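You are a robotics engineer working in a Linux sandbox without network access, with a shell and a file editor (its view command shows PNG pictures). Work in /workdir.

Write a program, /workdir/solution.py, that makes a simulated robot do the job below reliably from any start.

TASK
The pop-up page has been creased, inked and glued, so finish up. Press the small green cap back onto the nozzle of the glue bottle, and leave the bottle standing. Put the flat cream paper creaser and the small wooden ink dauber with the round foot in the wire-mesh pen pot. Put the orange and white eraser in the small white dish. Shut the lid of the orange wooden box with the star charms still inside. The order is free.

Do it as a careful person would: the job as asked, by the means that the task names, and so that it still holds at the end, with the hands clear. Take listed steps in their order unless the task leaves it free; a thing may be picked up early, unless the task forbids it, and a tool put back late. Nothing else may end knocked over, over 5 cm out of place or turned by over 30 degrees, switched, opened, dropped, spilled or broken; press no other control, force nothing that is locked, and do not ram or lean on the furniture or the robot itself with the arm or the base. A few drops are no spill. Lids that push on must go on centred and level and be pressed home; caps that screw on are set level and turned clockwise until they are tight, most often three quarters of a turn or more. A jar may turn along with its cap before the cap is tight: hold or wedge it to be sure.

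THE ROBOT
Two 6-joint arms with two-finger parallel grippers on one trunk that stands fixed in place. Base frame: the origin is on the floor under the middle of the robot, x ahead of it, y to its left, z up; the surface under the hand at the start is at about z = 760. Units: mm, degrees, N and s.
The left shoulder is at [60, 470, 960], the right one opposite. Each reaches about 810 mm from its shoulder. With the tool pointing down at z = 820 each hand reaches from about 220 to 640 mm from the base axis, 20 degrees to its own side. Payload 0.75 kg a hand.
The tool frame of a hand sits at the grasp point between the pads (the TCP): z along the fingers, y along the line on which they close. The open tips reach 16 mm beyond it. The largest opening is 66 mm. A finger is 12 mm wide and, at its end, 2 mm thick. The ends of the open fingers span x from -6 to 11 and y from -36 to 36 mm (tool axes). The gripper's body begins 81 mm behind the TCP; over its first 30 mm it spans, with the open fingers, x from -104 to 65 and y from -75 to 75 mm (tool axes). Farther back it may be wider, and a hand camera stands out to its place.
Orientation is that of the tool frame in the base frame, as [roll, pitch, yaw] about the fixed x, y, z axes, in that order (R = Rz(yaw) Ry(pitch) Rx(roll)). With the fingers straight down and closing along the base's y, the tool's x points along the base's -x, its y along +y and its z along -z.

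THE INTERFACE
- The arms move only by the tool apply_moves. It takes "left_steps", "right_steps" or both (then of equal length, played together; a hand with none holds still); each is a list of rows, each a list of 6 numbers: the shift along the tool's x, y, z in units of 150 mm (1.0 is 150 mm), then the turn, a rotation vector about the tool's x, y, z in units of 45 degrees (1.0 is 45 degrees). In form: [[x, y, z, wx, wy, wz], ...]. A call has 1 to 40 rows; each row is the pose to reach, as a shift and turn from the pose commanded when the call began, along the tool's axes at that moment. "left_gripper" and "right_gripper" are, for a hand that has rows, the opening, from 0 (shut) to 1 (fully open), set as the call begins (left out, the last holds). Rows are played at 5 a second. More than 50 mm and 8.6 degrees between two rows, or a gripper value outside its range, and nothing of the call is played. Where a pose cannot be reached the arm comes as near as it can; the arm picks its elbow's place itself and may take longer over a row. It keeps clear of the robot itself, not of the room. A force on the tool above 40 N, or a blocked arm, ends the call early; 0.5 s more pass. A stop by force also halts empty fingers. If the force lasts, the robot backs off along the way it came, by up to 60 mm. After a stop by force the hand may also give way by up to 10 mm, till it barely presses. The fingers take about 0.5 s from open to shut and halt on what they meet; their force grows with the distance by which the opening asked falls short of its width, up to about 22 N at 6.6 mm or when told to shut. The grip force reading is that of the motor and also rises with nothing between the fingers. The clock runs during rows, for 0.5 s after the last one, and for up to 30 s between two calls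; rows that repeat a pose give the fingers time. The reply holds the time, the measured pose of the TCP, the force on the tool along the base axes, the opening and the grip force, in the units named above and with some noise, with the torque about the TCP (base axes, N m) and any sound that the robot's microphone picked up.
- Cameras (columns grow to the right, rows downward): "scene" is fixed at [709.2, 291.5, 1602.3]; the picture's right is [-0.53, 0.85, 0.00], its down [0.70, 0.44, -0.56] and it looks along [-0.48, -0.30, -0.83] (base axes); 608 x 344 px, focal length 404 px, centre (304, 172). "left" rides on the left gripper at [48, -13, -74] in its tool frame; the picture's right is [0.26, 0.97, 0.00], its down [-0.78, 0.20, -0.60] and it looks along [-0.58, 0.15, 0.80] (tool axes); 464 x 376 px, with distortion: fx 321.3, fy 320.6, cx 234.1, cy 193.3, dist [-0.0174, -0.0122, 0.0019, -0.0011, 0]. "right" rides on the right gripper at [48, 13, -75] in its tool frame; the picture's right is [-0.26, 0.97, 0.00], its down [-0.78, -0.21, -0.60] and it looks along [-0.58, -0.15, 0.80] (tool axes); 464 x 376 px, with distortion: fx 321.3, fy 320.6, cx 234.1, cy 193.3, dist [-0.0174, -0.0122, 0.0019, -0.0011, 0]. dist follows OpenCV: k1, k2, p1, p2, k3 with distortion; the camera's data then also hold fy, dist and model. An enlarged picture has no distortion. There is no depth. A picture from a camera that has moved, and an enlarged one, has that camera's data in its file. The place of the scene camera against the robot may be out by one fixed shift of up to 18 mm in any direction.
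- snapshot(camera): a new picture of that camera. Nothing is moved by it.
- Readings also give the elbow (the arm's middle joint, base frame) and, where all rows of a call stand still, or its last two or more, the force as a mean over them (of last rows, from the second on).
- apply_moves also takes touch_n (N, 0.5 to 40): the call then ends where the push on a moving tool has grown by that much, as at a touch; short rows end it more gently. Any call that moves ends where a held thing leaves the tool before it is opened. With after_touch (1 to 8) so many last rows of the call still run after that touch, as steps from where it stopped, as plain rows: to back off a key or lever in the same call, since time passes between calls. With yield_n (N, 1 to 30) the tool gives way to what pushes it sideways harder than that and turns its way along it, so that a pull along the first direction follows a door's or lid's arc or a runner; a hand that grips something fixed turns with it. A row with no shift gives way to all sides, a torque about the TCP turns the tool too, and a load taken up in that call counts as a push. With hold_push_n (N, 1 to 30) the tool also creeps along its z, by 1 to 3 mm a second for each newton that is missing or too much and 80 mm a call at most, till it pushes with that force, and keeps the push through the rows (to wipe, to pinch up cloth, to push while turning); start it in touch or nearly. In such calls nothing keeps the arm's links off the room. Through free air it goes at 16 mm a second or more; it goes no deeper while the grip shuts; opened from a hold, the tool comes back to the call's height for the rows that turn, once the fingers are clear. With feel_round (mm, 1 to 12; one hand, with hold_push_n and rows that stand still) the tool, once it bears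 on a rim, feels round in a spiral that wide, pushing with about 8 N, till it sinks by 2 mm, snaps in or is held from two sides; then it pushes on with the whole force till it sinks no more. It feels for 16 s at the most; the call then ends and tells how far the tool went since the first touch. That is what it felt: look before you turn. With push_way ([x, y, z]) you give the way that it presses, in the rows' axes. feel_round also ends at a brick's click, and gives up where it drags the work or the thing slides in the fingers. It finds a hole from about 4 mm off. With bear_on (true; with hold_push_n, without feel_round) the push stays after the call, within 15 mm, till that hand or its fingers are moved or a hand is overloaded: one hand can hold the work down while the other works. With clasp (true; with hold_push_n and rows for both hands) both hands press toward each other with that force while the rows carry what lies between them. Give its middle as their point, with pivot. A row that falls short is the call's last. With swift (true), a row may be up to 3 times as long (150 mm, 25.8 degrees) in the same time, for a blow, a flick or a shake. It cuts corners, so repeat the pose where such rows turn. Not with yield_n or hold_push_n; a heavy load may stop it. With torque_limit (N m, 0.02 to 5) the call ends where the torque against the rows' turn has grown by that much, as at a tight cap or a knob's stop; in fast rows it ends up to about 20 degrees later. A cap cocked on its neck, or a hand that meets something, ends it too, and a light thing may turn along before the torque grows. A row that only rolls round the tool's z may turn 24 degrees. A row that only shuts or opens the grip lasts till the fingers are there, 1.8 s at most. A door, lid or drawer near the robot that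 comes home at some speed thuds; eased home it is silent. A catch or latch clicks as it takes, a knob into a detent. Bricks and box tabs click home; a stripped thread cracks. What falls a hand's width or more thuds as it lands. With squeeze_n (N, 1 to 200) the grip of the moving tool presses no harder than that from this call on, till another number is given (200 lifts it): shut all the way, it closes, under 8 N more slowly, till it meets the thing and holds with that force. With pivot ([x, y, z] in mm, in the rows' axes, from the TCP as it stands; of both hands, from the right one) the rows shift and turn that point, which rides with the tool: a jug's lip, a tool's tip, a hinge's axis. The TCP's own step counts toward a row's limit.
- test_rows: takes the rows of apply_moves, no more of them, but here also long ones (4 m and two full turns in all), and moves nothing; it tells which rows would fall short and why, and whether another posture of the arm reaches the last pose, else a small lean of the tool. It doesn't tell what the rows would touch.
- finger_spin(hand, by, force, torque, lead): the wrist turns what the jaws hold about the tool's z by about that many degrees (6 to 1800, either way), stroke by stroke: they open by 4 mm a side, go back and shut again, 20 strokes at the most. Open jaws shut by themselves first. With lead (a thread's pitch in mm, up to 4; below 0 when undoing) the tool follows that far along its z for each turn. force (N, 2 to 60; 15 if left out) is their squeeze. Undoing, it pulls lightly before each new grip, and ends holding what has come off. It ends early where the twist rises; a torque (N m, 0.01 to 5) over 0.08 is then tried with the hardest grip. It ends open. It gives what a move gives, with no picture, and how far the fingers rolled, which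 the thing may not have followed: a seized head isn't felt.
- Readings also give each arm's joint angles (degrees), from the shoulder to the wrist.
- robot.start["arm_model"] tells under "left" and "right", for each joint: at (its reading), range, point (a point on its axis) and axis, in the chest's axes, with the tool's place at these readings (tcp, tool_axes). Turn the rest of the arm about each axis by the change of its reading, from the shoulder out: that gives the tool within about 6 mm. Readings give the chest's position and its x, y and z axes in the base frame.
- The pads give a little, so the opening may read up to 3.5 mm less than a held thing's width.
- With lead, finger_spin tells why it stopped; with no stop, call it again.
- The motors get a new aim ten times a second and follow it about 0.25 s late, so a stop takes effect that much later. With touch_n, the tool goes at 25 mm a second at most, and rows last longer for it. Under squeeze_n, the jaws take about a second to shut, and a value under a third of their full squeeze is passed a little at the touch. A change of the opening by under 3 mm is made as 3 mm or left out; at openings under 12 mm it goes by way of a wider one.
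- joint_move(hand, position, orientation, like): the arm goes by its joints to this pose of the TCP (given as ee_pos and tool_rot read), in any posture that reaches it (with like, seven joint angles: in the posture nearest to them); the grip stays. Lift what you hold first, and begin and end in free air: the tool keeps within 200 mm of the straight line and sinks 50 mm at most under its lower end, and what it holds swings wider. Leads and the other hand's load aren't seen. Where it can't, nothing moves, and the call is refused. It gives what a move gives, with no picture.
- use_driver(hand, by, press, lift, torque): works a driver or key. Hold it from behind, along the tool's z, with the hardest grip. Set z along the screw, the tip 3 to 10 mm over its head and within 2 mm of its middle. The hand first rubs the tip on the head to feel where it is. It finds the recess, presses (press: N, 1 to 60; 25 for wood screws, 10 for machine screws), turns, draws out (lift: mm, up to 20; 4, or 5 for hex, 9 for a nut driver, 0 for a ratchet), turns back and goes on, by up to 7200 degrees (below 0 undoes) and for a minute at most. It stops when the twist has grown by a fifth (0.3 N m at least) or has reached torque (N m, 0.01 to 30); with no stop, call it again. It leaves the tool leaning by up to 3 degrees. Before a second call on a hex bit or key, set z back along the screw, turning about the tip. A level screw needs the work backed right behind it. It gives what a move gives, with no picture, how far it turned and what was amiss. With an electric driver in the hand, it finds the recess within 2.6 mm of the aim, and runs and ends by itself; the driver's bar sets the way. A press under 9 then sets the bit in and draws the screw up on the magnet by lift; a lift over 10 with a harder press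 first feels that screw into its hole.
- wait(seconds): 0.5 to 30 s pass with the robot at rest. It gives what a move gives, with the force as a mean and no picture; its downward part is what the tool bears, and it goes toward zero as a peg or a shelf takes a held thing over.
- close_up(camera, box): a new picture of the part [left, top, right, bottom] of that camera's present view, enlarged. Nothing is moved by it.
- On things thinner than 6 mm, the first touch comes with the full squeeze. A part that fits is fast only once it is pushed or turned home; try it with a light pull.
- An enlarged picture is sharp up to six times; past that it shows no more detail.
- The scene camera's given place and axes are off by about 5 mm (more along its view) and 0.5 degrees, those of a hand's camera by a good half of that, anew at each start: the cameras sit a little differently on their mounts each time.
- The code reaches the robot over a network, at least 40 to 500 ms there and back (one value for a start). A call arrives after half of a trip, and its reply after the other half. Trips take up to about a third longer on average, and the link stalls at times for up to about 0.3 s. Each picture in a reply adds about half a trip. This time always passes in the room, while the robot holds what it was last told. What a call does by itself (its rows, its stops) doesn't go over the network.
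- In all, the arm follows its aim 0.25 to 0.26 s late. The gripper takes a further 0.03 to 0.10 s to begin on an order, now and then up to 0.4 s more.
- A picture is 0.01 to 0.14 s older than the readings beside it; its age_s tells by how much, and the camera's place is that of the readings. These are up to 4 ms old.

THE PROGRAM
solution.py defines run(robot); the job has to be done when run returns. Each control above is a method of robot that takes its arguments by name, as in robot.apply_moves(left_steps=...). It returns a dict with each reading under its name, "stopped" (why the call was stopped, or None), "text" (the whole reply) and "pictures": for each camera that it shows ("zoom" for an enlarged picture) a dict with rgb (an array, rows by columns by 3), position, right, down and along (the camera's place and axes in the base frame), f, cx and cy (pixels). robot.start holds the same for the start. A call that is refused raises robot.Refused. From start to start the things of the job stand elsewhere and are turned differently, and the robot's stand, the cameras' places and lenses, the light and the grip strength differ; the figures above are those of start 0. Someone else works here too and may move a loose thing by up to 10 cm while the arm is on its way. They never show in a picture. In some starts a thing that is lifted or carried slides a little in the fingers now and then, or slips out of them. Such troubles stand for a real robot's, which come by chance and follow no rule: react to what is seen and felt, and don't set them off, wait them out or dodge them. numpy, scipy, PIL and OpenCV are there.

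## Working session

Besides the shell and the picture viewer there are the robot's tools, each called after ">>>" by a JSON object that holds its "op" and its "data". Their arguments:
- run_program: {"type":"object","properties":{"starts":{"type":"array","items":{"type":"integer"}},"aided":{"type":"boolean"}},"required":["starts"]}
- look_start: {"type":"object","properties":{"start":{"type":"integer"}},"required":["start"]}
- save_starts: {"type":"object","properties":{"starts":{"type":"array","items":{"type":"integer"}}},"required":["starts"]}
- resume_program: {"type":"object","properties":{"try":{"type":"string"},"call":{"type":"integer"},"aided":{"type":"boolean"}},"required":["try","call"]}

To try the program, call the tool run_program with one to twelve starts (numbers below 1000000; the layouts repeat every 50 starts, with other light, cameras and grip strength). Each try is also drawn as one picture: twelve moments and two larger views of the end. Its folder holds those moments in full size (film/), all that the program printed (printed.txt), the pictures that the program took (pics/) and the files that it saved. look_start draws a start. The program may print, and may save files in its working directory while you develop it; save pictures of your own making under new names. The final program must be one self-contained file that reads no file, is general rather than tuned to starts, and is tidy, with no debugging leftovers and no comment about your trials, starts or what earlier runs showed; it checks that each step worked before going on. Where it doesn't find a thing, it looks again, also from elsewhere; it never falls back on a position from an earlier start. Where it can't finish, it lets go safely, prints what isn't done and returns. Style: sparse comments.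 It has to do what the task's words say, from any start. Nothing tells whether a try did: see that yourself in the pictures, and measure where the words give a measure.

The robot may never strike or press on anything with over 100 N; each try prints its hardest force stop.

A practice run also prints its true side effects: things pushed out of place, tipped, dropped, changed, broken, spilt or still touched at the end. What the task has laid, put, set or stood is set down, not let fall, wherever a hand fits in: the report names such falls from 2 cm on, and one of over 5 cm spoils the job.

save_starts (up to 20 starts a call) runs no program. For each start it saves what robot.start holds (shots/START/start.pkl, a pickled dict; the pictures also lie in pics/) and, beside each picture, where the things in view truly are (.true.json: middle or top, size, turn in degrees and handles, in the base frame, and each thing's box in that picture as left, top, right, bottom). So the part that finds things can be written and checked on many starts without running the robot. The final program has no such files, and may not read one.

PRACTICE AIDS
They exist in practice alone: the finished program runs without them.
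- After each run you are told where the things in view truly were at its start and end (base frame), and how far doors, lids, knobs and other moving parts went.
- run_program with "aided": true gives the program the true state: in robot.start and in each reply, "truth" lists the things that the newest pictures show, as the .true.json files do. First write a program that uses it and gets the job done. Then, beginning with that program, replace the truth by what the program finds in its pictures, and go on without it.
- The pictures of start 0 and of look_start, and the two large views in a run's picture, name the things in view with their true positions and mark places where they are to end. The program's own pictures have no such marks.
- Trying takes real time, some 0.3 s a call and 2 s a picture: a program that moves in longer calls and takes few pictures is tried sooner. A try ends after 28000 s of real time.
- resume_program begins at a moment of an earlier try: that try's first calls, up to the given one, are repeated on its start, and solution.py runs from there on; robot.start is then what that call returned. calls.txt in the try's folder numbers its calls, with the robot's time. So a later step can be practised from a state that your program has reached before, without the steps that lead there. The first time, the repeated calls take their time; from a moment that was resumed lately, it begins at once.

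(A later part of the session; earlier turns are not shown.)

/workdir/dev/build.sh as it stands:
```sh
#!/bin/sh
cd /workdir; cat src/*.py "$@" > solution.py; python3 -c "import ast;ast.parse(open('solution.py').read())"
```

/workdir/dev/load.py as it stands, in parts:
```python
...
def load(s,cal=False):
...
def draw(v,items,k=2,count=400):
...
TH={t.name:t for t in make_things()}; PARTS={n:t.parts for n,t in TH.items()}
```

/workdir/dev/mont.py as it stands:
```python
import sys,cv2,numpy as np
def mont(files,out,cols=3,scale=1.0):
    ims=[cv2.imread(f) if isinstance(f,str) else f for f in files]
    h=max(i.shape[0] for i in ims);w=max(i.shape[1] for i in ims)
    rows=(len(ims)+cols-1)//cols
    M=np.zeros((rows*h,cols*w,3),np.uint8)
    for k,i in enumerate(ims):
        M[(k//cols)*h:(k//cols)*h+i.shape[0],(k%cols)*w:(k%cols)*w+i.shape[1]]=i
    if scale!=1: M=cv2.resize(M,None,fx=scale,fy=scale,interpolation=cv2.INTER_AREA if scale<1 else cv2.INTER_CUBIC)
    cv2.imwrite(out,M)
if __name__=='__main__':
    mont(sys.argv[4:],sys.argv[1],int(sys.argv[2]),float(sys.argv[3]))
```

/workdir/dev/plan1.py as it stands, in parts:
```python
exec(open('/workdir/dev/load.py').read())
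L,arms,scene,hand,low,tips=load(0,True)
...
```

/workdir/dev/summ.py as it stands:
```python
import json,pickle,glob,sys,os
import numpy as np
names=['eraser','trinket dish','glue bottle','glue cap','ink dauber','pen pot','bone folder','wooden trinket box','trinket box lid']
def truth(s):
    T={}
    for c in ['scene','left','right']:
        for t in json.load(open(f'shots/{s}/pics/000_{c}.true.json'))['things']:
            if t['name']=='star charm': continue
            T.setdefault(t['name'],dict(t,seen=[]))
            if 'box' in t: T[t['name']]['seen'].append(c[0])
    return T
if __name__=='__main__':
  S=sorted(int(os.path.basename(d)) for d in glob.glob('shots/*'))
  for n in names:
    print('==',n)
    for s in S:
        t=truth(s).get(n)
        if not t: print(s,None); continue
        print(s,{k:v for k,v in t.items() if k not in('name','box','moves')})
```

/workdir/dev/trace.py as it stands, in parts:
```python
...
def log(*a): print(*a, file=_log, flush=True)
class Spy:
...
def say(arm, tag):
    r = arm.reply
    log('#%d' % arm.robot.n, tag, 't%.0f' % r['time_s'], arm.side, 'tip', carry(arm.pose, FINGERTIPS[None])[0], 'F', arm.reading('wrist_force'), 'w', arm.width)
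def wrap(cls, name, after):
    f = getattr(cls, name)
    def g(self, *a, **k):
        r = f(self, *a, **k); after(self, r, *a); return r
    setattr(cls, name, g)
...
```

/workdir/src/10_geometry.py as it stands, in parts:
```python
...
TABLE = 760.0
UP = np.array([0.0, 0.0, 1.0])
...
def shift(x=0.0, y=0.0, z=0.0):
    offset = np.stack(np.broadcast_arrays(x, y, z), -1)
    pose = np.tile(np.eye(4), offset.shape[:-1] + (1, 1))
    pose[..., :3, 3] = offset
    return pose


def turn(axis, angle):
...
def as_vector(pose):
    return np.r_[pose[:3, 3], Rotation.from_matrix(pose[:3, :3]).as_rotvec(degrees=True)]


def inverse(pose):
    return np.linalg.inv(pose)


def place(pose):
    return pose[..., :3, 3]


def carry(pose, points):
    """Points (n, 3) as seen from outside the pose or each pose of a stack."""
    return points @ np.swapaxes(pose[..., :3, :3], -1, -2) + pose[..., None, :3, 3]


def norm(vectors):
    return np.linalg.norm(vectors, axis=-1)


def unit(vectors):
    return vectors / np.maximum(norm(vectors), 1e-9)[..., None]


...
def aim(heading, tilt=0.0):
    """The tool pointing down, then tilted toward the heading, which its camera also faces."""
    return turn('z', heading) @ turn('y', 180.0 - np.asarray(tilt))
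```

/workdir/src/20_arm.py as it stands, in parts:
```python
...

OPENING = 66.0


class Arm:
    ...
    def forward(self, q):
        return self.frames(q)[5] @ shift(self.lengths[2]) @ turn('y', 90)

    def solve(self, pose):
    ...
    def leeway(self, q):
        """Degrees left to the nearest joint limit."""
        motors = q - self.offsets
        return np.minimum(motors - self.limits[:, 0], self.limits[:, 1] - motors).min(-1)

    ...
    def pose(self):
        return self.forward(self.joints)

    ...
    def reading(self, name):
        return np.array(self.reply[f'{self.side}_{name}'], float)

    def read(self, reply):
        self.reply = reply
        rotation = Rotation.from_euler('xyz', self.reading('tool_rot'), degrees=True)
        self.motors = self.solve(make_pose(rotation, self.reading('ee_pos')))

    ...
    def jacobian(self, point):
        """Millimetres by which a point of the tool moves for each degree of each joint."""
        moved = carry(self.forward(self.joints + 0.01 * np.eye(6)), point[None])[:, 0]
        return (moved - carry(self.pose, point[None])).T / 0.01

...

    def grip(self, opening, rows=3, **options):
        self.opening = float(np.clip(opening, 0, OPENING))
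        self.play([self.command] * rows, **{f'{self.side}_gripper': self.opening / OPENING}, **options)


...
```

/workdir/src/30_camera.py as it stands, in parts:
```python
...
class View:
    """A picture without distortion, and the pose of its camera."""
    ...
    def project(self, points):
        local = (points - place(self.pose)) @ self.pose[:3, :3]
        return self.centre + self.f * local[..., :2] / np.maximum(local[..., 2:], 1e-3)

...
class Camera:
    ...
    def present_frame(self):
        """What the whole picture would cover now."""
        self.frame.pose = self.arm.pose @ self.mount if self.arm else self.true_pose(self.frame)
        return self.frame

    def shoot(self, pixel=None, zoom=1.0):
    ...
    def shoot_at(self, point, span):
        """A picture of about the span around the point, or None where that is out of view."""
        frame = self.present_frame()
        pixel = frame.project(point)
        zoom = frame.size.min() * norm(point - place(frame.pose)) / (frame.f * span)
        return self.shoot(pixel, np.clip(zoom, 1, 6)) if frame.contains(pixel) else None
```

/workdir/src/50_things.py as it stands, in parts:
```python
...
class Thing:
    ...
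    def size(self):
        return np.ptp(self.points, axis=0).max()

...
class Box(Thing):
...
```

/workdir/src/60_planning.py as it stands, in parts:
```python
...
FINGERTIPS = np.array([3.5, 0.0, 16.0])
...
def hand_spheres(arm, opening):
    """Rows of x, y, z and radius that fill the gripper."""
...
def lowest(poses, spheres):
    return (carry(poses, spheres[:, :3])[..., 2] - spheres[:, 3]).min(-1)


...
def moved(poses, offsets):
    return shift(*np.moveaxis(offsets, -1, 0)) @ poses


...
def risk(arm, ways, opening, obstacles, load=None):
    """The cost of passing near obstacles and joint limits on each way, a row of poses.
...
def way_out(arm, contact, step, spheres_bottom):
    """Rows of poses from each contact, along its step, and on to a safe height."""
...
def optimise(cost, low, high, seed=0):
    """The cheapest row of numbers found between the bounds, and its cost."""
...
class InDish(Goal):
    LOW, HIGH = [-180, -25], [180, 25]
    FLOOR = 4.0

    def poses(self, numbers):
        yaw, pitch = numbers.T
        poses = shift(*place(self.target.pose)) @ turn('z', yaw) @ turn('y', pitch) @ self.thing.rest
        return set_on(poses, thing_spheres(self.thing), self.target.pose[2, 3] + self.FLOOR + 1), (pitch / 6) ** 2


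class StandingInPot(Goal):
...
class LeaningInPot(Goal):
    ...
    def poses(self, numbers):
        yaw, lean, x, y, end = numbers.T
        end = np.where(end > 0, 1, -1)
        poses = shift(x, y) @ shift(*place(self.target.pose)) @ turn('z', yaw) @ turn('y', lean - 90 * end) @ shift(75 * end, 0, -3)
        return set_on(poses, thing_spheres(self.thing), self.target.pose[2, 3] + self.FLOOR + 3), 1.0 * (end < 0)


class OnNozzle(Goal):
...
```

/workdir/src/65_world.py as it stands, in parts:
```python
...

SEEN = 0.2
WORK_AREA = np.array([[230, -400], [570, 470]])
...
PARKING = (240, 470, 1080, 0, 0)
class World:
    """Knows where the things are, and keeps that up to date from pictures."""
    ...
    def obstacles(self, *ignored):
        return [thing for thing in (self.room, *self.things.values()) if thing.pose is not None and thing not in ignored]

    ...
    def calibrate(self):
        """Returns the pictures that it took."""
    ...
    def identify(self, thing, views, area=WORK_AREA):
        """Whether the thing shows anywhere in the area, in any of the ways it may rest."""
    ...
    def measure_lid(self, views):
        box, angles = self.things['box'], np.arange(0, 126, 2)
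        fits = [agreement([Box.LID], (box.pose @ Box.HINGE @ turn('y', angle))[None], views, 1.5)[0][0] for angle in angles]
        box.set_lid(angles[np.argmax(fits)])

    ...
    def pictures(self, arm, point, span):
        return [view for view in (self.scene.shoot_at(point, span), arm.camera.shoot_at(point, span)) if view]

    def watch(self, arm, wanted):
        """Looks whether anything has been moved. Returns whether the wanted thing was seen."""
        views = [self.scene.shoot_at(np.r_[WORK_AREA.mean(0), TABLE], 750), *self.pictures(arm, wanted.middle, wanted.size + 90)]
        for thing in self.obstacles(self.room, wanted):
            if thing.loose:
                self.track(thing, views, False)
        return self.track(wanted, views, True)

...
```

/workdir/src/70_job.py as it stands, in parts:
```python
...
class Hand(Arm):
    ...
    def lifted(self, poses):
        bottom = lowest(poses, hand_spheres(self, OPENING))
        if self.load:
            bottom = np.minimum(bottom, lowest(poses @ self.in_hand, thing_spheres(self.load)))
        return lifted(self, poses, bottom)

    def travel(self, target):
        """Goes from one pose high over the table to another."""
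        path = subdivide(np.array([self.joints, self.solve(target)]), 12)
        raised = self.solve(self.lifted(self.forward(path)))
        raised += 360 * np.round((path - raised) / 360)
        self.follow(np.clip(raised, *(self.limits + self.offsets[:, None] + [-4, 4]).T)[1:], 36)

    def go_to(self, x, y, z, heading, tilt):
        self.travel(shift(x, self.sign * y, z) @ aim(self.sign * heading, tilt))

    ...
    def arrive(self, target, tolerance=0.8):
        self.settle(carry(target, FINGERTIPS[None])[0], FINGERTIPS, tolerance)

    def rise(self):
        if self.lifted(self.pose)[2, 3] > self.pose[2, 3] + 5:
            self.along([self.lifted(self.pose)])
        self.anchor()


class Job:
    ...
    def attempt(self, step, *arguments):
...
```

View /workdir/runs/015_start0/film.png

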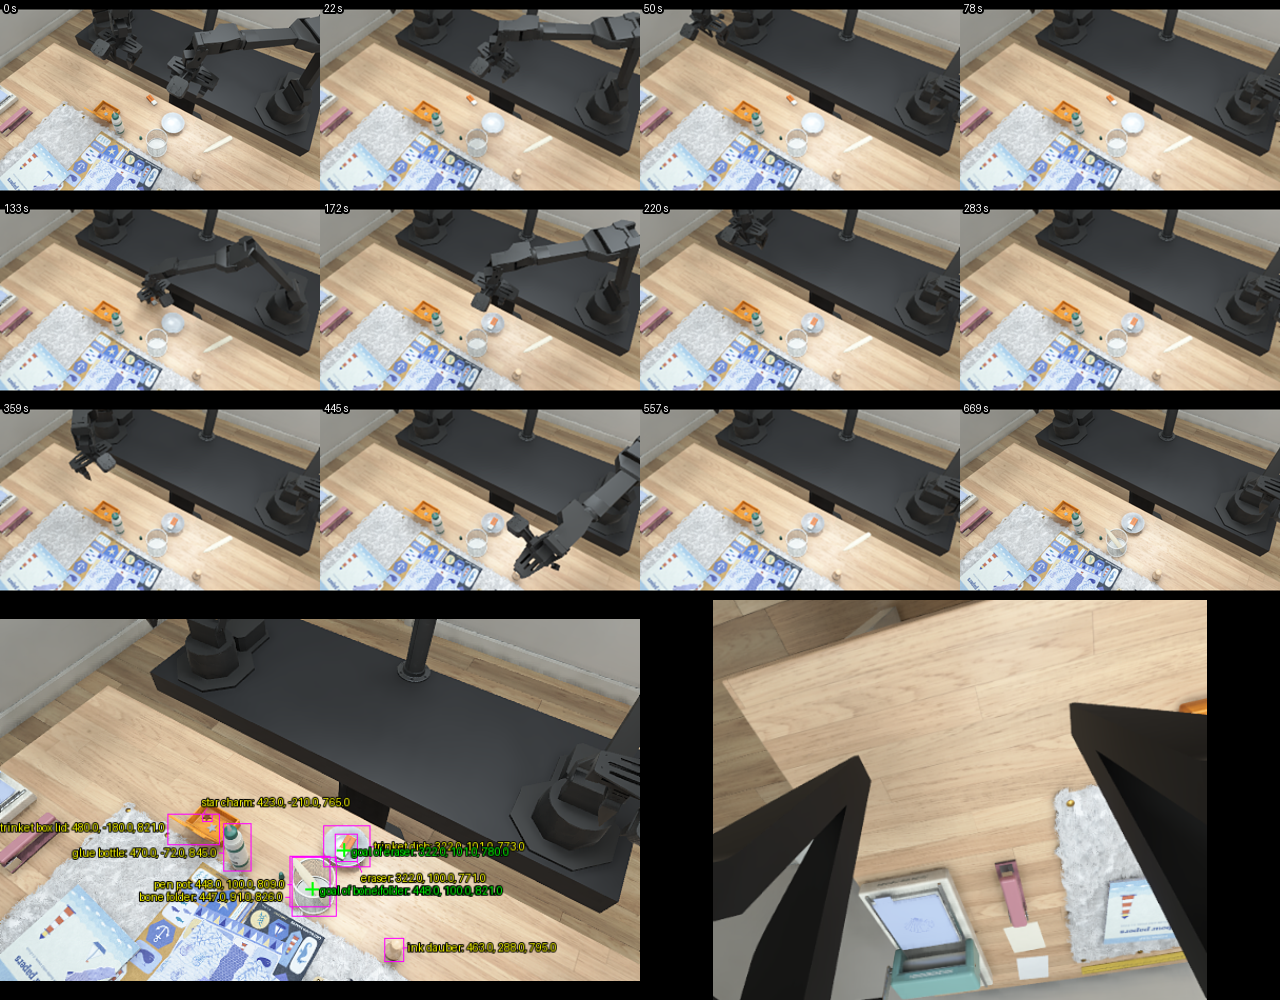

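```bash
cd /workdir; python dev/mont.py dev/m.png 3 0.72 runs/015_start0/pics/{118,120,123,124,326,376,396,397,411}_zoom.png
```

```text
(no output)
```

View /workdir/dev/m.png

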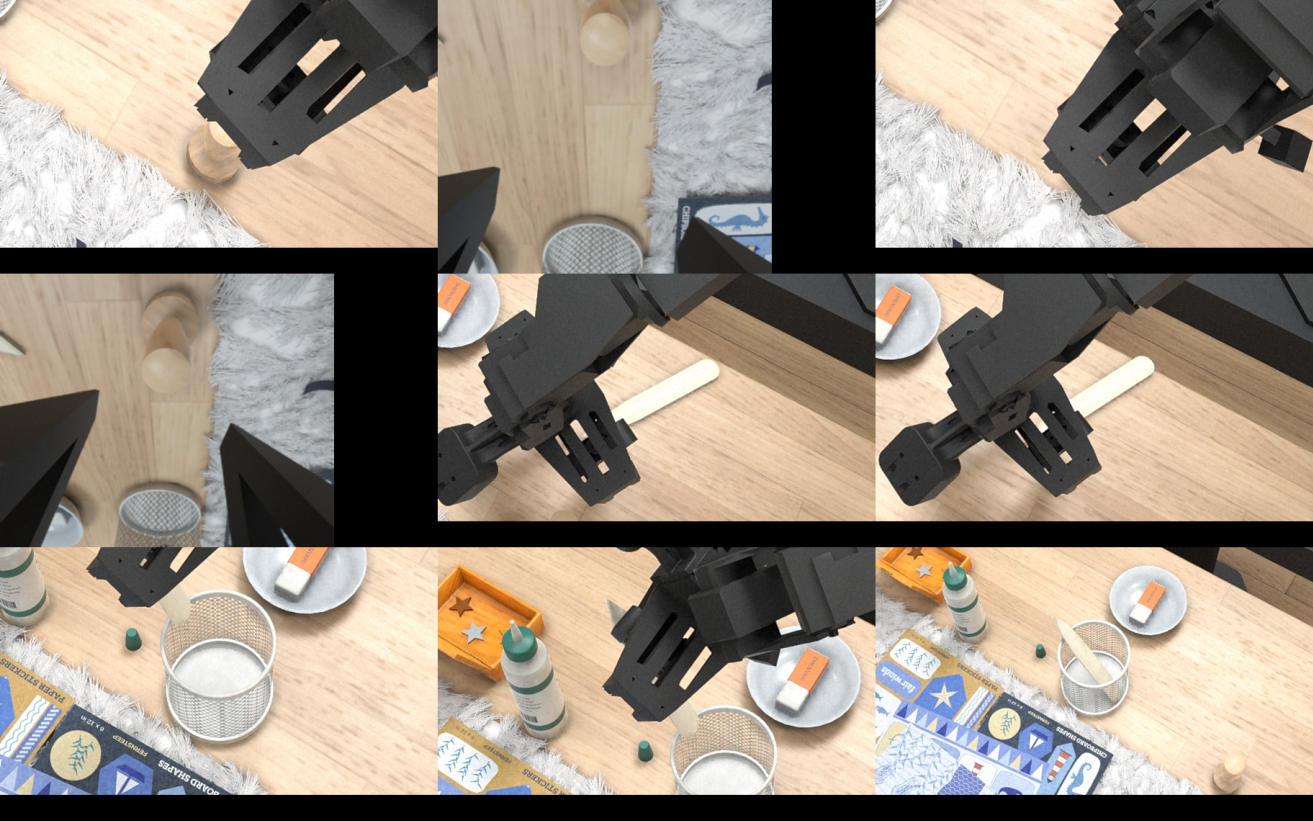

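```bash
cd /workdir; python - <<'E'
p='/workdir/src/30_camera.py'; s=open(p).read()
a=s.index("        \"\"\"A picture of about the span")
s=s[:a]+'''        """A picture of about the span around the point, or of the part of the view that is nearest to it."""
        frame = self.present_frame()
        zoom = frame.size.min() * norm(point - place(frame.pose)) / (frame.f * span)
        return self.shoot(frame.project(point), np.clip(zoom, 1, 6))


'''
open(p,'w').write(s)
p='/workdir/src/65_world.py'; s=open(p).read()
s=s.replace("return [view for view in (self.scene.shoot_at(point, span), arm.camera.shoot_at(point, span)) if view]","return [self.scene.shoot_at(point, span), arm.camera.shoot_at(point, span)]")
s=s.replace("SEEN = 0.2","SEEN = 0.13")
open(p,'w').write(s)
p='/workdir/src/20_arm.py'; s=open(p).read()
s=s.replace("OPENING = 66.0\n","OPENING = 66.0\nSTIFFNESS = np.array([43.0, 265, 227, 10, 37, 10])  # N m a radian\n")
s=s.replace('''    def grip(self''','''    def press(self, point, forces):
        """Pushes a point of the tool straight down with each force in turn, and keeps the soft joints from yielding sideways."""
        start, lead = self.pose @ shift(*point), self.command - self.motors
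        for force in forces:
            sunk = start[2, 3] - carry(self.pose, point[None])[0, 2]
            wanted = self.solve(shift(z=-sunk) @ start @ shift(*-point))
            lead += 0.6 * (wanted - self.joints)
            torques = -force * np.degrees(self.jacobian(point)[2]) / 1000
            if self.play([wanted - self.offsets + lead + np.degrees(torques / STIFFNESS)] * 2):
                break

    def grip(self''')
open(p,'w').write(s)
p='/workdir/src/60_planning.py'; s=open(p).read()
s=s.replace("    FLOOR = 4.0\n","    FLOOR = 5.0\n").replace("self.FLOOR + 1), (pitch","self.FLOOR + 1.5), (pitch").replace("1.0 * (end < 0)","5.0 * (end < 0)")
s=s.rstrip()+'''


class LidStroke:
    """The shut fingertips sweep the lid from behind, by heading, tilt and place along the lid's edge."""

    LOW, HIGH = [-180, -45, -30], [180, 45, 30]

    def __init__(self, arm, box, obstacles):
        self.arm, self.box, self.obstacles = arm, box, obstacles

    def ways(self, numbers):
        """Rows of poses from the shut lid, back along its arc and on to a safe height."""
        heading, tilt, along = numbers.T
        angles = np.linspace(0, self.box.angle, 10)
        arc = place(Box.HINGE @ turn('y', angles) @ shift(-57, 0, 5 + 0.13 * angles))
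        arc = np.vstack([arc, arc[-1] + 40 * UP])
        tips = carry(self.box.pose @ shift(y=along), arc)
        poses = moved((aim(heading, tilt) @ shift(*-FINGERTIPS))[:, None], tips)
        bottom = lowest(poses[:, -1], hand_spheres(self.arm, 0))
        return np.concatenate([poses, way_out(self.arm, poses[:, -1], 0 * tips[:, 0], bottom)[:, 5:]], 1)

    def cost(self, numbers):
        return risk(self.arm, self.ways(numbers), 0, self.obstacles) + (numbers[:, 1] / 10) ** 2 + (numbers[:, 2] / 12) ** 2


'''
open(p,'w').write(s)
E
cat >> dev/trace.py <<'E'
_dump = open('views.pkl', 'wb')
def dump(tag, t, pose, views, arm):
    pickle.dump(dict(tag=tag, name=t.name, pose=pose, rest=t.rest, fit=t.fit, tool=arm.pose, side=arm.side, call=arm.robot.n, truth=dict(arm.robot.truth),
                     views=[dict(rgb=v.rgb, f=v.f, centre=v.centre, size=v.size, pose=v.pose, wood=v.camera.wood, cam=v.camera.name) for v in views]), _dump); _dump.flush()
_pics = World.pictures
def pics(self, arm, point, span):
    V = _pics(self, arm, point, span); C = [(t, t.pose) for t in self.things.values() if t.pose is not None] + ([(arm.load, arm.pose @ arm.in_hand)] if arm.load else [])
    t, p = min(C, key=lambda c: norm(carry(c[1], c[0].points).mean(0) - point)); dump('load' if t is arm.load else 'look', t, p, V, arm)
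    return V
World.pictures = pics
E
cat > dev/exp9.py <<'E'
R = []
def rec(arm, tag, point=FINGERTIPS):
    J = np.array([as_vector(inverse(arm.pose) @ arm.forward(arm.joints + .01*e))/.01 for e in np.eye(6)])
    R.append(dict(dq=arm.command - arm.motors, J=J, pose=arm.pose, F=arm.reading('wrist_force'), M=arm.reading('moment')))
    say(arm, tag); log('      cap', carry(arm.pose @ arm.in_hand, np.zeros((1, 3)))[0] if arm.load else '', 'dq', (arm.command - arm.motors).round(2).tolist())
def insert(self, arm, way, world):
    log('bottle', place(self.target.pose)); c = place(arm.in_hand)
    for dz in (22, 14, 10, 6, 4, 2, 0, -2, -4, -6, -8):
        g = shift(z=dz) @ way[0]; arm.along([g], 5)
        if dz > 12: arm.arrive(g, .6); world.pictures(arm, carry(arm.pose, c[None])[0], 60)
        rec(arm, 'dz %d' % dz)
        if arm.pose[2, 3] - g[2, 3] > 2.5: break
    world.pictures(arm, carry(arm.pose, c[None])[0], 60)
    _play = arm.play
    def play(*a, **k): r = _play(*a, **k); rec(arm, 'press'); return r
    arm.play = play; arm.press(c, [3, 6, 9, 12, 15, 18, 21, 24, 27, 27, 20, 13, 6, 0, -3]); del arm.play
    world.pictures(arm, carry(arm.pose, c[None])[0], 60)
OnNozzle.insert = insert
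def run(robot):
    job = Job(Spy(robot)); W = job.world; T = job.things
    views = W.calibrate()
    for t in T.values(): W.identify(t, views)
    arm = job.arms[1]; S = LidStroke(arm, T['box'], W.obstacles(T['box'])); u, c = optimise(S.cost, S.LOW, S.HIGH); log('lid', u, c)
    arm.grip(0); arm.travel(S.ways(u[None])[0][-1]); W.watch(arm, T['box']); way = S.ways(u[None])[0][::-1]
    arm.along(way[:5])
    for k, p in enumerate(way[5:]):
        arm.along([p], 8); say(arm, 'lid %d' % k); W.scene.shoot_at(T['box'].middle, 150); log('     lid', {k: v for k, v in job.robot.truth['trinket box lid'].items() if k in ('centre', 'angle', 'turned_to', 'at', 'moves')}, job.robot.truth['wooden trinket box']['centre'])
    for f in (5, 10, 15, 20, 25): arm.press(FINGERTIPS, [f, 0]); say(arm, 'pressed %d' % f)
    arm.rise(); W.measure_lid(W.pictures(arm, T['box'].middle, 150)); log('lid angle', T['box'].angle)
    job.attempt(job.transfer, OnNozzle(T['cap'], T['bottle']))
    W.pictures(arm, T['cap'].middle, 60)
    job.attempt(job.transfer, StandingInPot(T['dauber'], T['pot'])); W.pictures(job.arms[0], T['pot'].middle, 150)
    for a in job.arms: a.go_to(*PARKING)
    W.scene.shoot_at(T['cap'].middle, 60)
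    pickle.dump(R, open('rec.pkl', 'wb'))
E
dev/build.sh dev/trace.py dev/exp9.py; python -c "import solution"; rm -f trace.txt views.pkl
```

```text
(no output)
```

>>> {"op": "run_program", "data": {"starts": [0], "aided": true}}

```text
start 0: the program ran to its end; ended at 336 s after 236 calls; force stops 1, the hardest at 40 N; side effects: glue bottle/cap tipped; picture: runs/016_start0/film.png
truly, at the start (base frame, mm): eraser middle [265.0, -47.0, 766.0], turned 70.0 degrees; trinket dish middle [322.0, 101.0, 773.0], turned -77.0 degrees; glue bottle middle [470.0, -72.0, 845.0], turned -3.0 degrees; ink dauber middle [463.0, 288.0, 795.0], turned -168.0 degrees; pen pot middle [448.0, 100.0, 809.0], turned -99.0 degrees; trinket box lid middle [480.0, -180.0, 821.0], turned to 110.0 degrees (shut 0.0, open 110.0); bone folder middle [303.0, 305.0, 763.0], turned 150.0 degrees; star charm middle [422.0, -152.0, 765.0], turned -81.0 degrees; wooden trinket box middle [430.0, -180.0, 774.0], turned -90.0 degrees; star charm middle [439.0, -181.0, 765.0], turned -61.0 degrees; star charm middle [423.0, -210.0, 765.0], turned -41.0 degrees; glue cap middle [450.0, 20.0, 771.0], turned -90.0 degrees; kelp sticker middle [543.0, -104.0, 774.0], its own corners [[529.0, -75.0, 774.0], [529.0, -132.0, 774.0], [557.0, -132.0, 774.0], [557.0, -75.0, 774.0]], 100% lying open; sailing boat chipboard shape middle [548.0, 83.0, 775.0], turned -90.0 degrees; fair winds sticker middle [576.0, -104.0, 774.0], its own corners [[564.0, -75.0, 774.0], [564.0, -132.0, 774.0], [588.0, -132.0, 774.0], [588.0, -75.0, 774.0]], 100% lying open; seahorse chipboard shape middle [560.0, 149.0, 775.0], turned -90.0 degrees
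truly, at the end (base frame, mm): eraser middle [265.0, -47.0, 766.0], turned 70.0 degrees; trinket dish middle [322.0, 101.0, 773.0], turned -77.0 degrees; glue bottle middle [470.0, -73.0, 845.0], turned -3.0 degrees; ink dauber middle [453.0, 98.0, 799.0], turned -127.0 degrees; pen pot middle [448.0, 100.0, 809.0], turned -99.0 degrees; trinket box lid middle [430.0, -180.0, 791.0], turned to -0.0 degrees (shut 0.0, open 110.0); bone folder middle [303.0, 305.0, 763.0], turned 150.0 degrees
truly, parts that move: trinket box lid turns from 0 (shut) to 110 (open) degrees: 110 at the start, -0 to 110 on the way, -0 at the end; journal cover turns from 0 (shut) to 190 (open) degrees: -0 at the start, -0 to -0 on the way, -0 at the end; first journal insert turns from 0 (shut) to 180 (open) degrees: -0 at the start, -0 to -0 on the way, -0 at the end; second journal insert turns from 0 (shut) to 175 (open) degrees: -0 at the start, -0 to -0 on the way, -0 at the end; third journal insert turns from 0 (shut) to 160 (open) degrees: -0 at the start, -0 to -0 on the way, -0 at the end; stapler arm turns from 0 (shut) to 7 (open) degrees: -0 at the start, -0 to -0 on the way, -0 at the end
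Trying again: the bottle has been moved.
```

```bash
cd /workdir; tail -n +14 runs/016_start0/trace.txt | cut -c1-260
```

```text
lid [16.6  0.   0. ] 3.0596175771665725e-07
#48 grip 0 t110 right tip [ 241.  -488.  1069.1] F [ 0.7 -0.2 -4.1] w 0.0
   track box True [-0.   0.5  0. ] fit 0.45/0.47 3 call 52
#54 lid 0 t119 right tip [ 497.4 -184.9  841. ] F [20.4 12.8 -3.1] w 0.0
     lid {'centre': [473.0, -180.0, 823.0], 'moves': 'turns'} [430.0, -180.0, 774.0]
#56 lid 1 t121 right tip [ 483.1 -185.4  845.1] F [20.  11.4 -1.7] w 0.0
     lid {'centre': [467.0, -180.0, 824.0], 'moves': 'turns'} [430.0, -180.0, 774.0]
#58 lid 2 t122 right tip [ 469.1 -186.1  846.2] F [18.1 11.1 -2.4] w 0.0
     lid {'centre': [460.0, -180.0, 824.0], 'moves': 'turns'} [430.0, -180.0, 774.0]
#60 lid 3 t124 right tip [ 455.4 -185.7  842.7] F [17.  10.7 -2.9] w 0.0
     lid {'centre': [452.0, -180.0, 822.0], 'moves': 'turns'} [430.0, -180.0, 774.0]
#62 lid 4 t125 right tip [ 442.6 -185.9  837.6] F [15.6 11.2 -3.3] w 0.0
     lid {'centre': [430.0, -180.0, 791.0], 'moves': 'turns'} [430.0, -180.0, 774.0]
#64 lid 5 t127 right tip [ 431.4 -185.5  829.4] F [16.   9.8 -3.2] w 0.0
     lid {'centre': [430.0, -180.0, 791.0], 'moves': 'turns'} [430.0, -180.0, 774.0]
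#66 lid 6 t129 right tip [ 422.7 -185.9  818.6] F [15.2 10.2 -4.5] w 0.0
     lid {'centre': [430.0, -180.0, 791.0], 'moves': 'turns'} [430.0, -180.0, 774.0]
#68 lid 7 t130 right tip [ 416.2 -185.4  804.7] F [3.  1.1 5.4] w 0.0
     lid {'centre': [430.0, -180.0, 791.0], 'moves': 'turns'} [430.0, -180.0, 774.0]
#70 lid 8 t132 right tip [ 414.7 -185.4  794.8] F [ 6.6  2.6 15. ] w 0.0
     lid {'centre': [430.0, -180.0, 791.0], 'moves': 'turns'} [430.0, -180.0, 774.0]
#73 pressed 5 t134 right tip [ 414.9 -185.2  794.8] F [-0.4 -1.4 12.2] w 0.0
#75 pressed 10 t137 right tip [ 415.  -185.1  794.8] F [-0.6 -1.3 13.1] w 0.0
#77 pressed 15 t139 right tip [ 414.9 -185.   794.9] F [-7.  -5.9  9.4] w 0.0
#79 pressed 20 t142 right tip [ 414.9 -185.   794.9] F [-0.9 -3.1 12.7] w 0.0
#81 pressed 25 t144 right tip [ 415.  -185.   794.8] F [-6.8 -4.  11.4] w 0.0
lid angle 0
plan cap ('right', array([[-160. ,  -30.5,   -0. ,    0.2]]))
#85 grip 31 t152 right tip [ 414.4 -184.1  958.2] F [-1.9 -2.3 -6.6] w 31.0
   track cap True [-0.6 -0.3  0. ] fit 0.40/0.41 3 call 89
   track cap True [-0.2 -0.3  0. ] fit 0.32/0.41 3 call 93
#108 grip 0 t183 right tip [456.1  14.9 767.3] F [10.9 15.9 -0.8] w 12.2
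#109 picked t186 right tip [430.3   6.3 954.9] F [ 1.   0.2 -7.1] w 12.2
   track bottle True [-0.1 -0.2  0. ] fit 0.33/0.39 3 call 114
   track bottle True [-0.1  0.   0. ] fit 0.32/0.39 3 call 118
   slid [-12.5  -4.7 -13.   -0.7   1.9  -0. ] call 120
   track bottle True [-0.1  0.   0. ] fit 0.35/0.39 3 call 125
   track bottle True [0.1 0.  0. ] fit 0.35/0.39 3 call 129
   slid [-1.3 -0.5 -1.7 -0.2  0.6 -0. ] call 131
bottle [475.6 -78.  760. ]
#146 dz 22 t225 right tip [481.5 -64.  957. ] F [ 0.7  0.5 -8.2] w 12.2
      cap [476.7 -77.3 934.4] dq [0.05, -2.87, -0.2, 0.34, -0.53, -0.21]
#155 dz 14 t233 right tip [480.8 -65.7 945.4] F [ 0.3  0.8 -7.7] w 12.2
      cap [475.9 -79.  922.8] dq [-0.09, -2.44, -0.79, 0.25, 0.02, -0.17]
#156 dz 10 t235 right tip [480.2 -65.6 940.6] F [3.  1.  5.7] w 12.2
      cap [475.3 -79.1 918.1] dq [0.07, -0.06, -0.28, 0.5, 0.03, -0.35]
#157 dz 6 t236 right tip [479.7 -65.3 935.4] F [-0.4  0.1  3.4] w 12.2
      cap [474.8 -78.7 912.9] dq [-0.16, -0.22, -0.25, 0.2, -0.08, 0.12]
#158 dz 4 t237 right tip [480.7 -65.8 935.6] F [ 1.5  1.4 -6.3] w 12.2
      cap [475.7 -79.1 913. ] dq [-0.03, -2.58, -0.73, 0.17, -0.36, 0.34]
#159 dz 2 t238 right tip [481.1 -65.  936.2] F [16.1 10.7 -0.4] w 12.2
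      cap [476.1 -78.3 913.6] dq [0.15, -2.39, 0.14, 0.3, -0.27, -0.2]
#160 dz 0 t239 right tip [479.8 -65.2 930.4] F [3.1 0.5 5.4] w 12.2
      cap [474.9 -78.6 907.8] dq [0.03, -0.03, -0.44, 0.33, 0.27, -0.42]
#161 dz -2 t240 right tip [479.2 -65.6 927.8] F [-14.8  -9.7  -1. ] w 12.2
      cap [474.  -79.  905.2] dq [-0.2, -0.13, -1.04, 0.37, 0.34, -0.54]
#162 dz -4 t241 right tip [481.7 -64.5 929.5] F [-1.6 -1.3  3.1] w 12.2
      cap [477.  -77.9 906.8] dq [-0.13, -0.64, -0.41, 0.39, -0.26, -0.14]
#163 dz -6 t242 right tip [480.1 -66.  925.3] F [12.6 10.6  0.4] w 12.2
      cap [475.  -79.3 902.7] dq [-0.05, -1.87, -0.28, 0.11, -0.11, -0.21]
#164 dz -8 t243 right tip [481.  -64.6 924.2] F [-8.6 -6.9  2.4] w 12.2
      cap [476.1 -77.8 901.5] dq [0.09, -0.05, -0.95, 0.16, 0.3, -0.29]
#167 press t244 right tip [480.4 -66.5 918.2] F [-7.1 -5.6  0.3] w 12.2
      cap [475.6 -80.2 895.8] dq [0.03, -0.2, -0.52, 0.2, 0.15, -0.32]
#168 press t246 right tip [480.6 -65.9 910. ] F [3.5 2.1 7.3] w 12.2
      cap [475.8 -79.7 887.7] dq [-0.05, -0.18, 0.11, 0.07, 0.02, -0.44]
#169 press t247 right tip [482.1 -63.6 909.2] F [10.7  6.7 16.9] w 12.2
      cap [477.6 -76.8 886.5] dq [-0.19, 0.79, 0.49, -0.55, 0.73, -0.41]
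#170 press t248 right tip [481. -64. 909.] F [ 8.1  9.1 17.5] w 12.2
      cap [476.5 -77.4 886.4] dq [-0.3, 1.28, 0.85, -1.01, 1.02, -0.31]
#171 press t249 right tip [480.1 -65.7 909.1] F [ 4.7  5.4 20. ] w 12.2
      cap [475.5 -79.2 886.5] dq [-0.34, 1.75, 1.21, -1.25, 0.8, -0.33]
#172 press t250 right tip [480.6 -66.5 908.8] F [ 0.4  3.9 22.8] w 12.2
      cap [476.  -80.  886.2] dq [-0.31, 2.18, 1.4, -1.68, 0.99, -0.19]
#173 press t252 right tip [480.9 -66.9 908.6] F [ 9.5  9.6 28.7] w 12.2
      cap [476.2 -80.5 886.1] dq [-0.34, 2.67, 1.65, -1.8, 1.16, -0.39]
#174 press t253 right tip [480.5 -67.  908.5] F [ 4.2  8.2 30.7] w 12.2
      cap [475.8 -80.7 886. ] dq [-0.38, 3.16, 1.9, -1.86, 1.22, -0.47]
   call 175 apply_moves stopped in row 2 (right hand): the force on the tool passed its limit at 40 N (the readings are from after the stop); the commanded pose is now the measured one ["right joints allow a turn about the tool's z of: [40.0, -300.0]", 'stops 
#175 press t254 right tip [480.6 -67.1 909.6] F [-4.3 -3.   0. ] w 12.2
      cap [476.  -80.7 887.1] dq [0.0, 0.0, 0.0, 0.0, 0.0, 0.0]
#178 grip 24 t257 right tip [480.9 -67.  910.3] F [5.5 3.  2.4] w 24.1
#179 put t259 right tip [481.4 -65.2 975.4] F [ 0.4  1.5 -8.2] w 24.1
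   at [476.  -80.7 887.1] tilt 33
plan dauber ('left', array([[-64. ,   9.7,  -1. ,   1. ]]))
#183 grip 43 t265 left tip [ 243.7  466.3 1069. ] F [1.3 1.7 2.3] w 42.8
   track dauber True [ 0.  -0.1  0. ] fit 0.34/0.40 3 call 188
   track dauber True [ 0.2 -0.1  0. ] fit 0.37/0.40 3 call 192
#202 grip 0 t291 left tip [468.4 282.3 817.1] F [15.1 -6.4  0.4] w 21.2
#203 picked t294 left tip [463.3 291.6 954.5] F [ -2.7   0.  -10.2] w 21.6
   track pot True [0.2 0.  0. ] fit 0.45/0.52 3 call 207
   track pot True [0.  0.2 0. ] fit 0.41/0.52 3 call 211
   slid [-0.   0.1 -1.3  0.2  0.1  0. ] call 213
#229 grip 26 t325 left tip [459.2  93.6 820.9] F [ 5.8 -4.5  1. ] w 24.8
#230 put t328 left tip [459.6  94.1 933.9] F [-2.3  1.8 -9.9] w 24.8
   at [457.6  93.  762.6] tilt 10
```

```bash
cd /workdir; cat > dev/vw.py <<'E'
# python dev/vw.py run_dir name[,name] first last [cols scale]: overlays of believed pose on logged views
exec(open('/workdir/dev/load.py').read())
from mont import mont
def records(d):
    f=open(d+'/views.pkl','rb')
    while True:
        try: r=pickle.load(f)
        except Exception: return
        V=[]
        for x in r['views']:
            v=View.__new__(View); v.__dict__.update(x); v.camera=types.SimpleNamespace(wood=x['wood'],name=x['cam']); v.levels={}; V.append(v)
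        r['views']=V; yield r
if __name__=='__main__':
    ims=[]
    for r in records(sys.argv[1]):
        if (sys.argv[2]=='all' or r['name'] in sys.argv[2].split(',')) and int(sys.argv[3])<=r['call']<=int(sys.argv[4]):
            for v in r['views']:
                im=draw(v,[(TH[r['name']].parts,r['pose'])],1,70); im=im[:,72:536] if im.shape[1]>500 else im
                im=np.ascontiguousarray(im); cv2.putText(im,'%d %s'%(r['call'],r['tag']),(5,25),0,.8,(255,0,0),2); ims.append(im)
    mont(ims,'dev/m.png',int(sys.argv[5]) if len(sys.argv)>5 else 4,float(sys.argv[6]) if len(sys.argv)>6 else .7)
E
python dev/vw.py runs/016_start0 all 90 182 4 .68; grep -c . runs/016_start0/calls.txt
```

```text
236
```

View /workdir/dev/m.png

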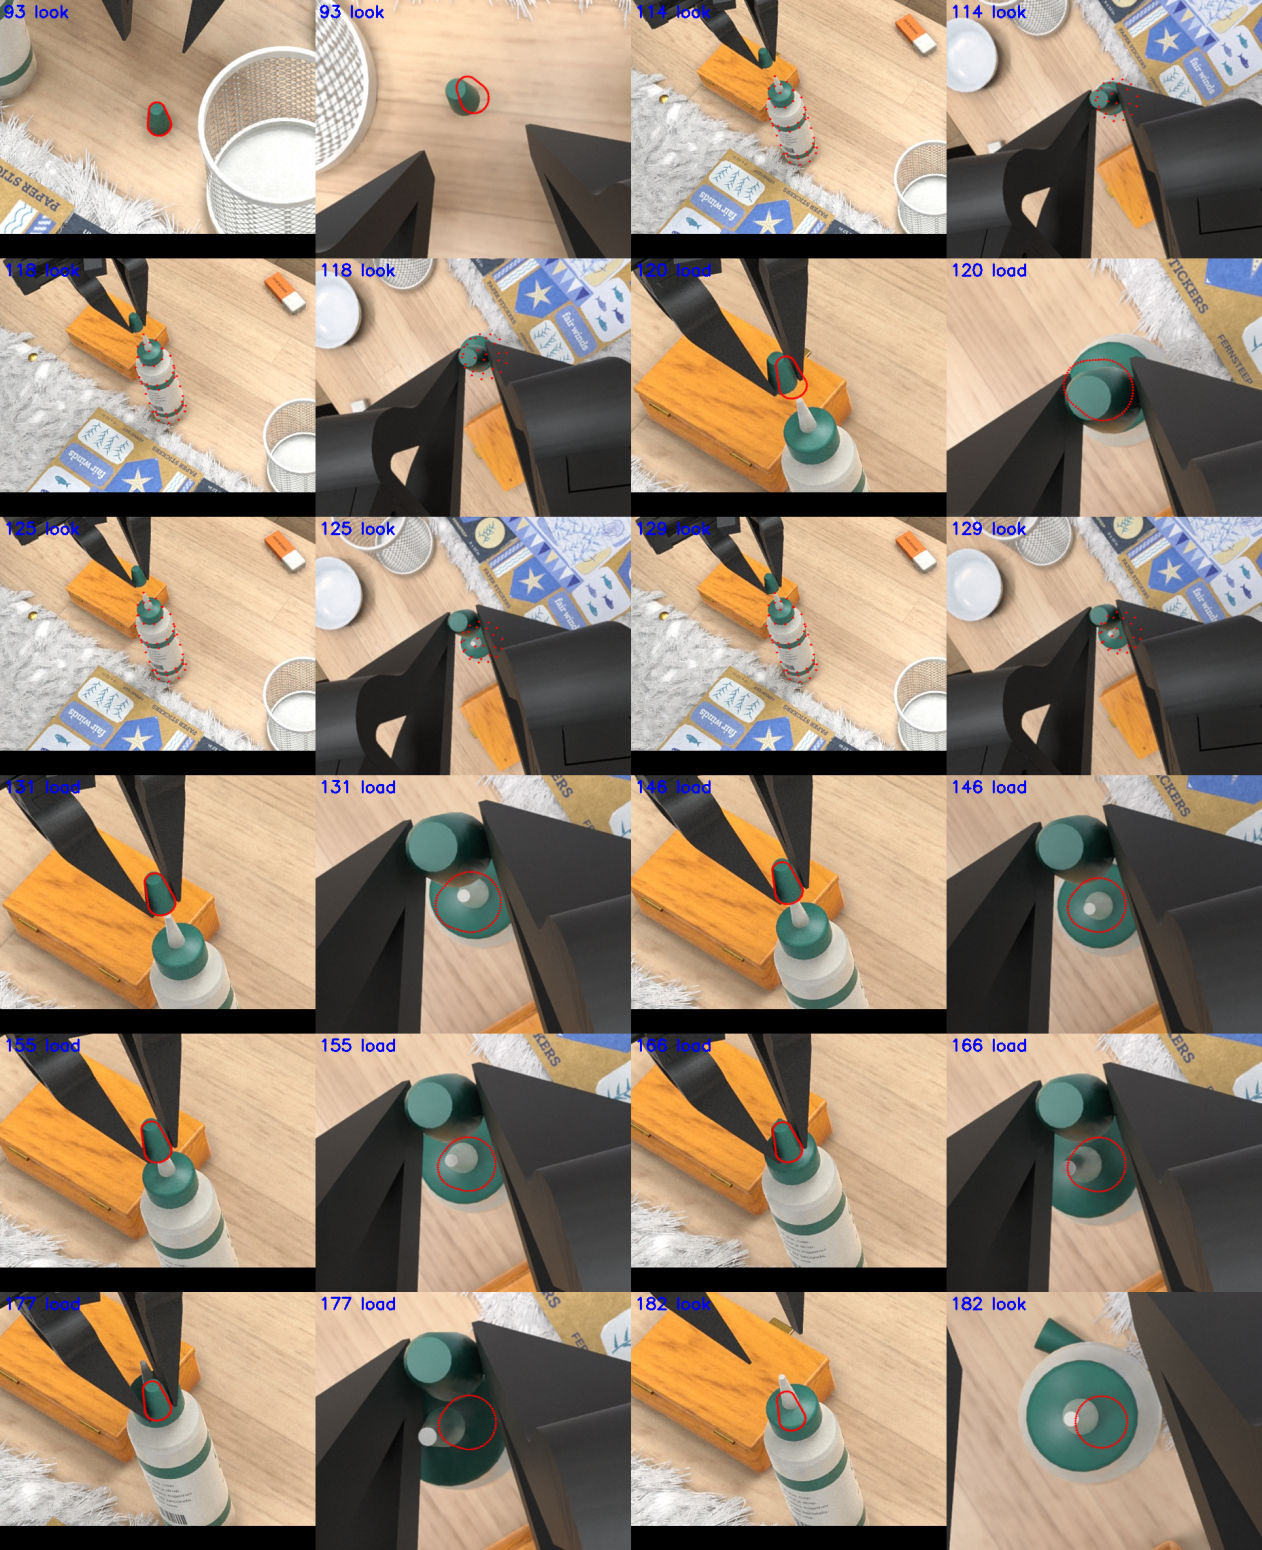

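```bash
cd /workdir
cat > dev/exp10.py <<'E'
def run(robot):
    job = Job(Spy(robot)); W = job.world
    views = W.calibrate(); rng = np.random.default_rng(1); extra = []
    tips = []
    for arm in job.arms:
        n = 40000
        P = shift(rng.uniform(240, 520, n), arm.sign*rng.uniform(-120, 400, n), 900) @ aim(rng.uniform(-180, 180, n), rng.uniform(-60, 28, n))
        P = arm.lifted(P); q = arm.solve(P); C = P @ arm.camera.mount
        d = C[:, :3, :3] @ unit(np.array([0, -0.25, 1])); hit = place(C) + d*((TABLE - C[:, 2, 3])/d[:, 2])[:, None]
        ok = (arm.leeway(q) > 4) & (d[:, 2] < -.55) & (np.abs(hit[:, 0] - 385) < 50) & (np.abs(hit[:, 1] - 30) < 340) & (place(P)[:, 0] > 230)
        q = q[ok]; S = [0]; z = q/[20, 15, 30, 40, 25, 70]
        while len(S) < 26: S.append(int(np.min(norm(z[:, None] - z[S]), 1).argmax()))
        S = list(S); cur = arm.joints
        while S:
            k = min(S, key=lambda k: np.abs(q[k] - cur).max()); S.remove(k); cur = q[k]
            arm.travel(arm.forward(cur)); v = arm.camera.shoot(); v.lag = arm.command - arm.motors; extra.append(v)
        arm.go_to(*PARKING)
    D = lambda v: dict({k: x for k, x in v.__dict__.items() if k not in ('camera', 'levels')}, cam=v.camera.name)
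    pickle.dump(dict(start=robot.start, views=[D(v) for v in views], extra=[D(v) for v in extra], tips=[(D(v), w, p) for v, w, p in CAL[0].fingertips], errors=CAL[0].errors), open('log.pkl', 'wb'))
CAL = []
wrap(Calibration, 'solve', lambda C, r: CAL.append(C))
E
dev/build.sh dev/trace.py dev/exp10.py; python -c "import solution"; rm -f trace.txt views.pkl
```

```text
(no output)
```

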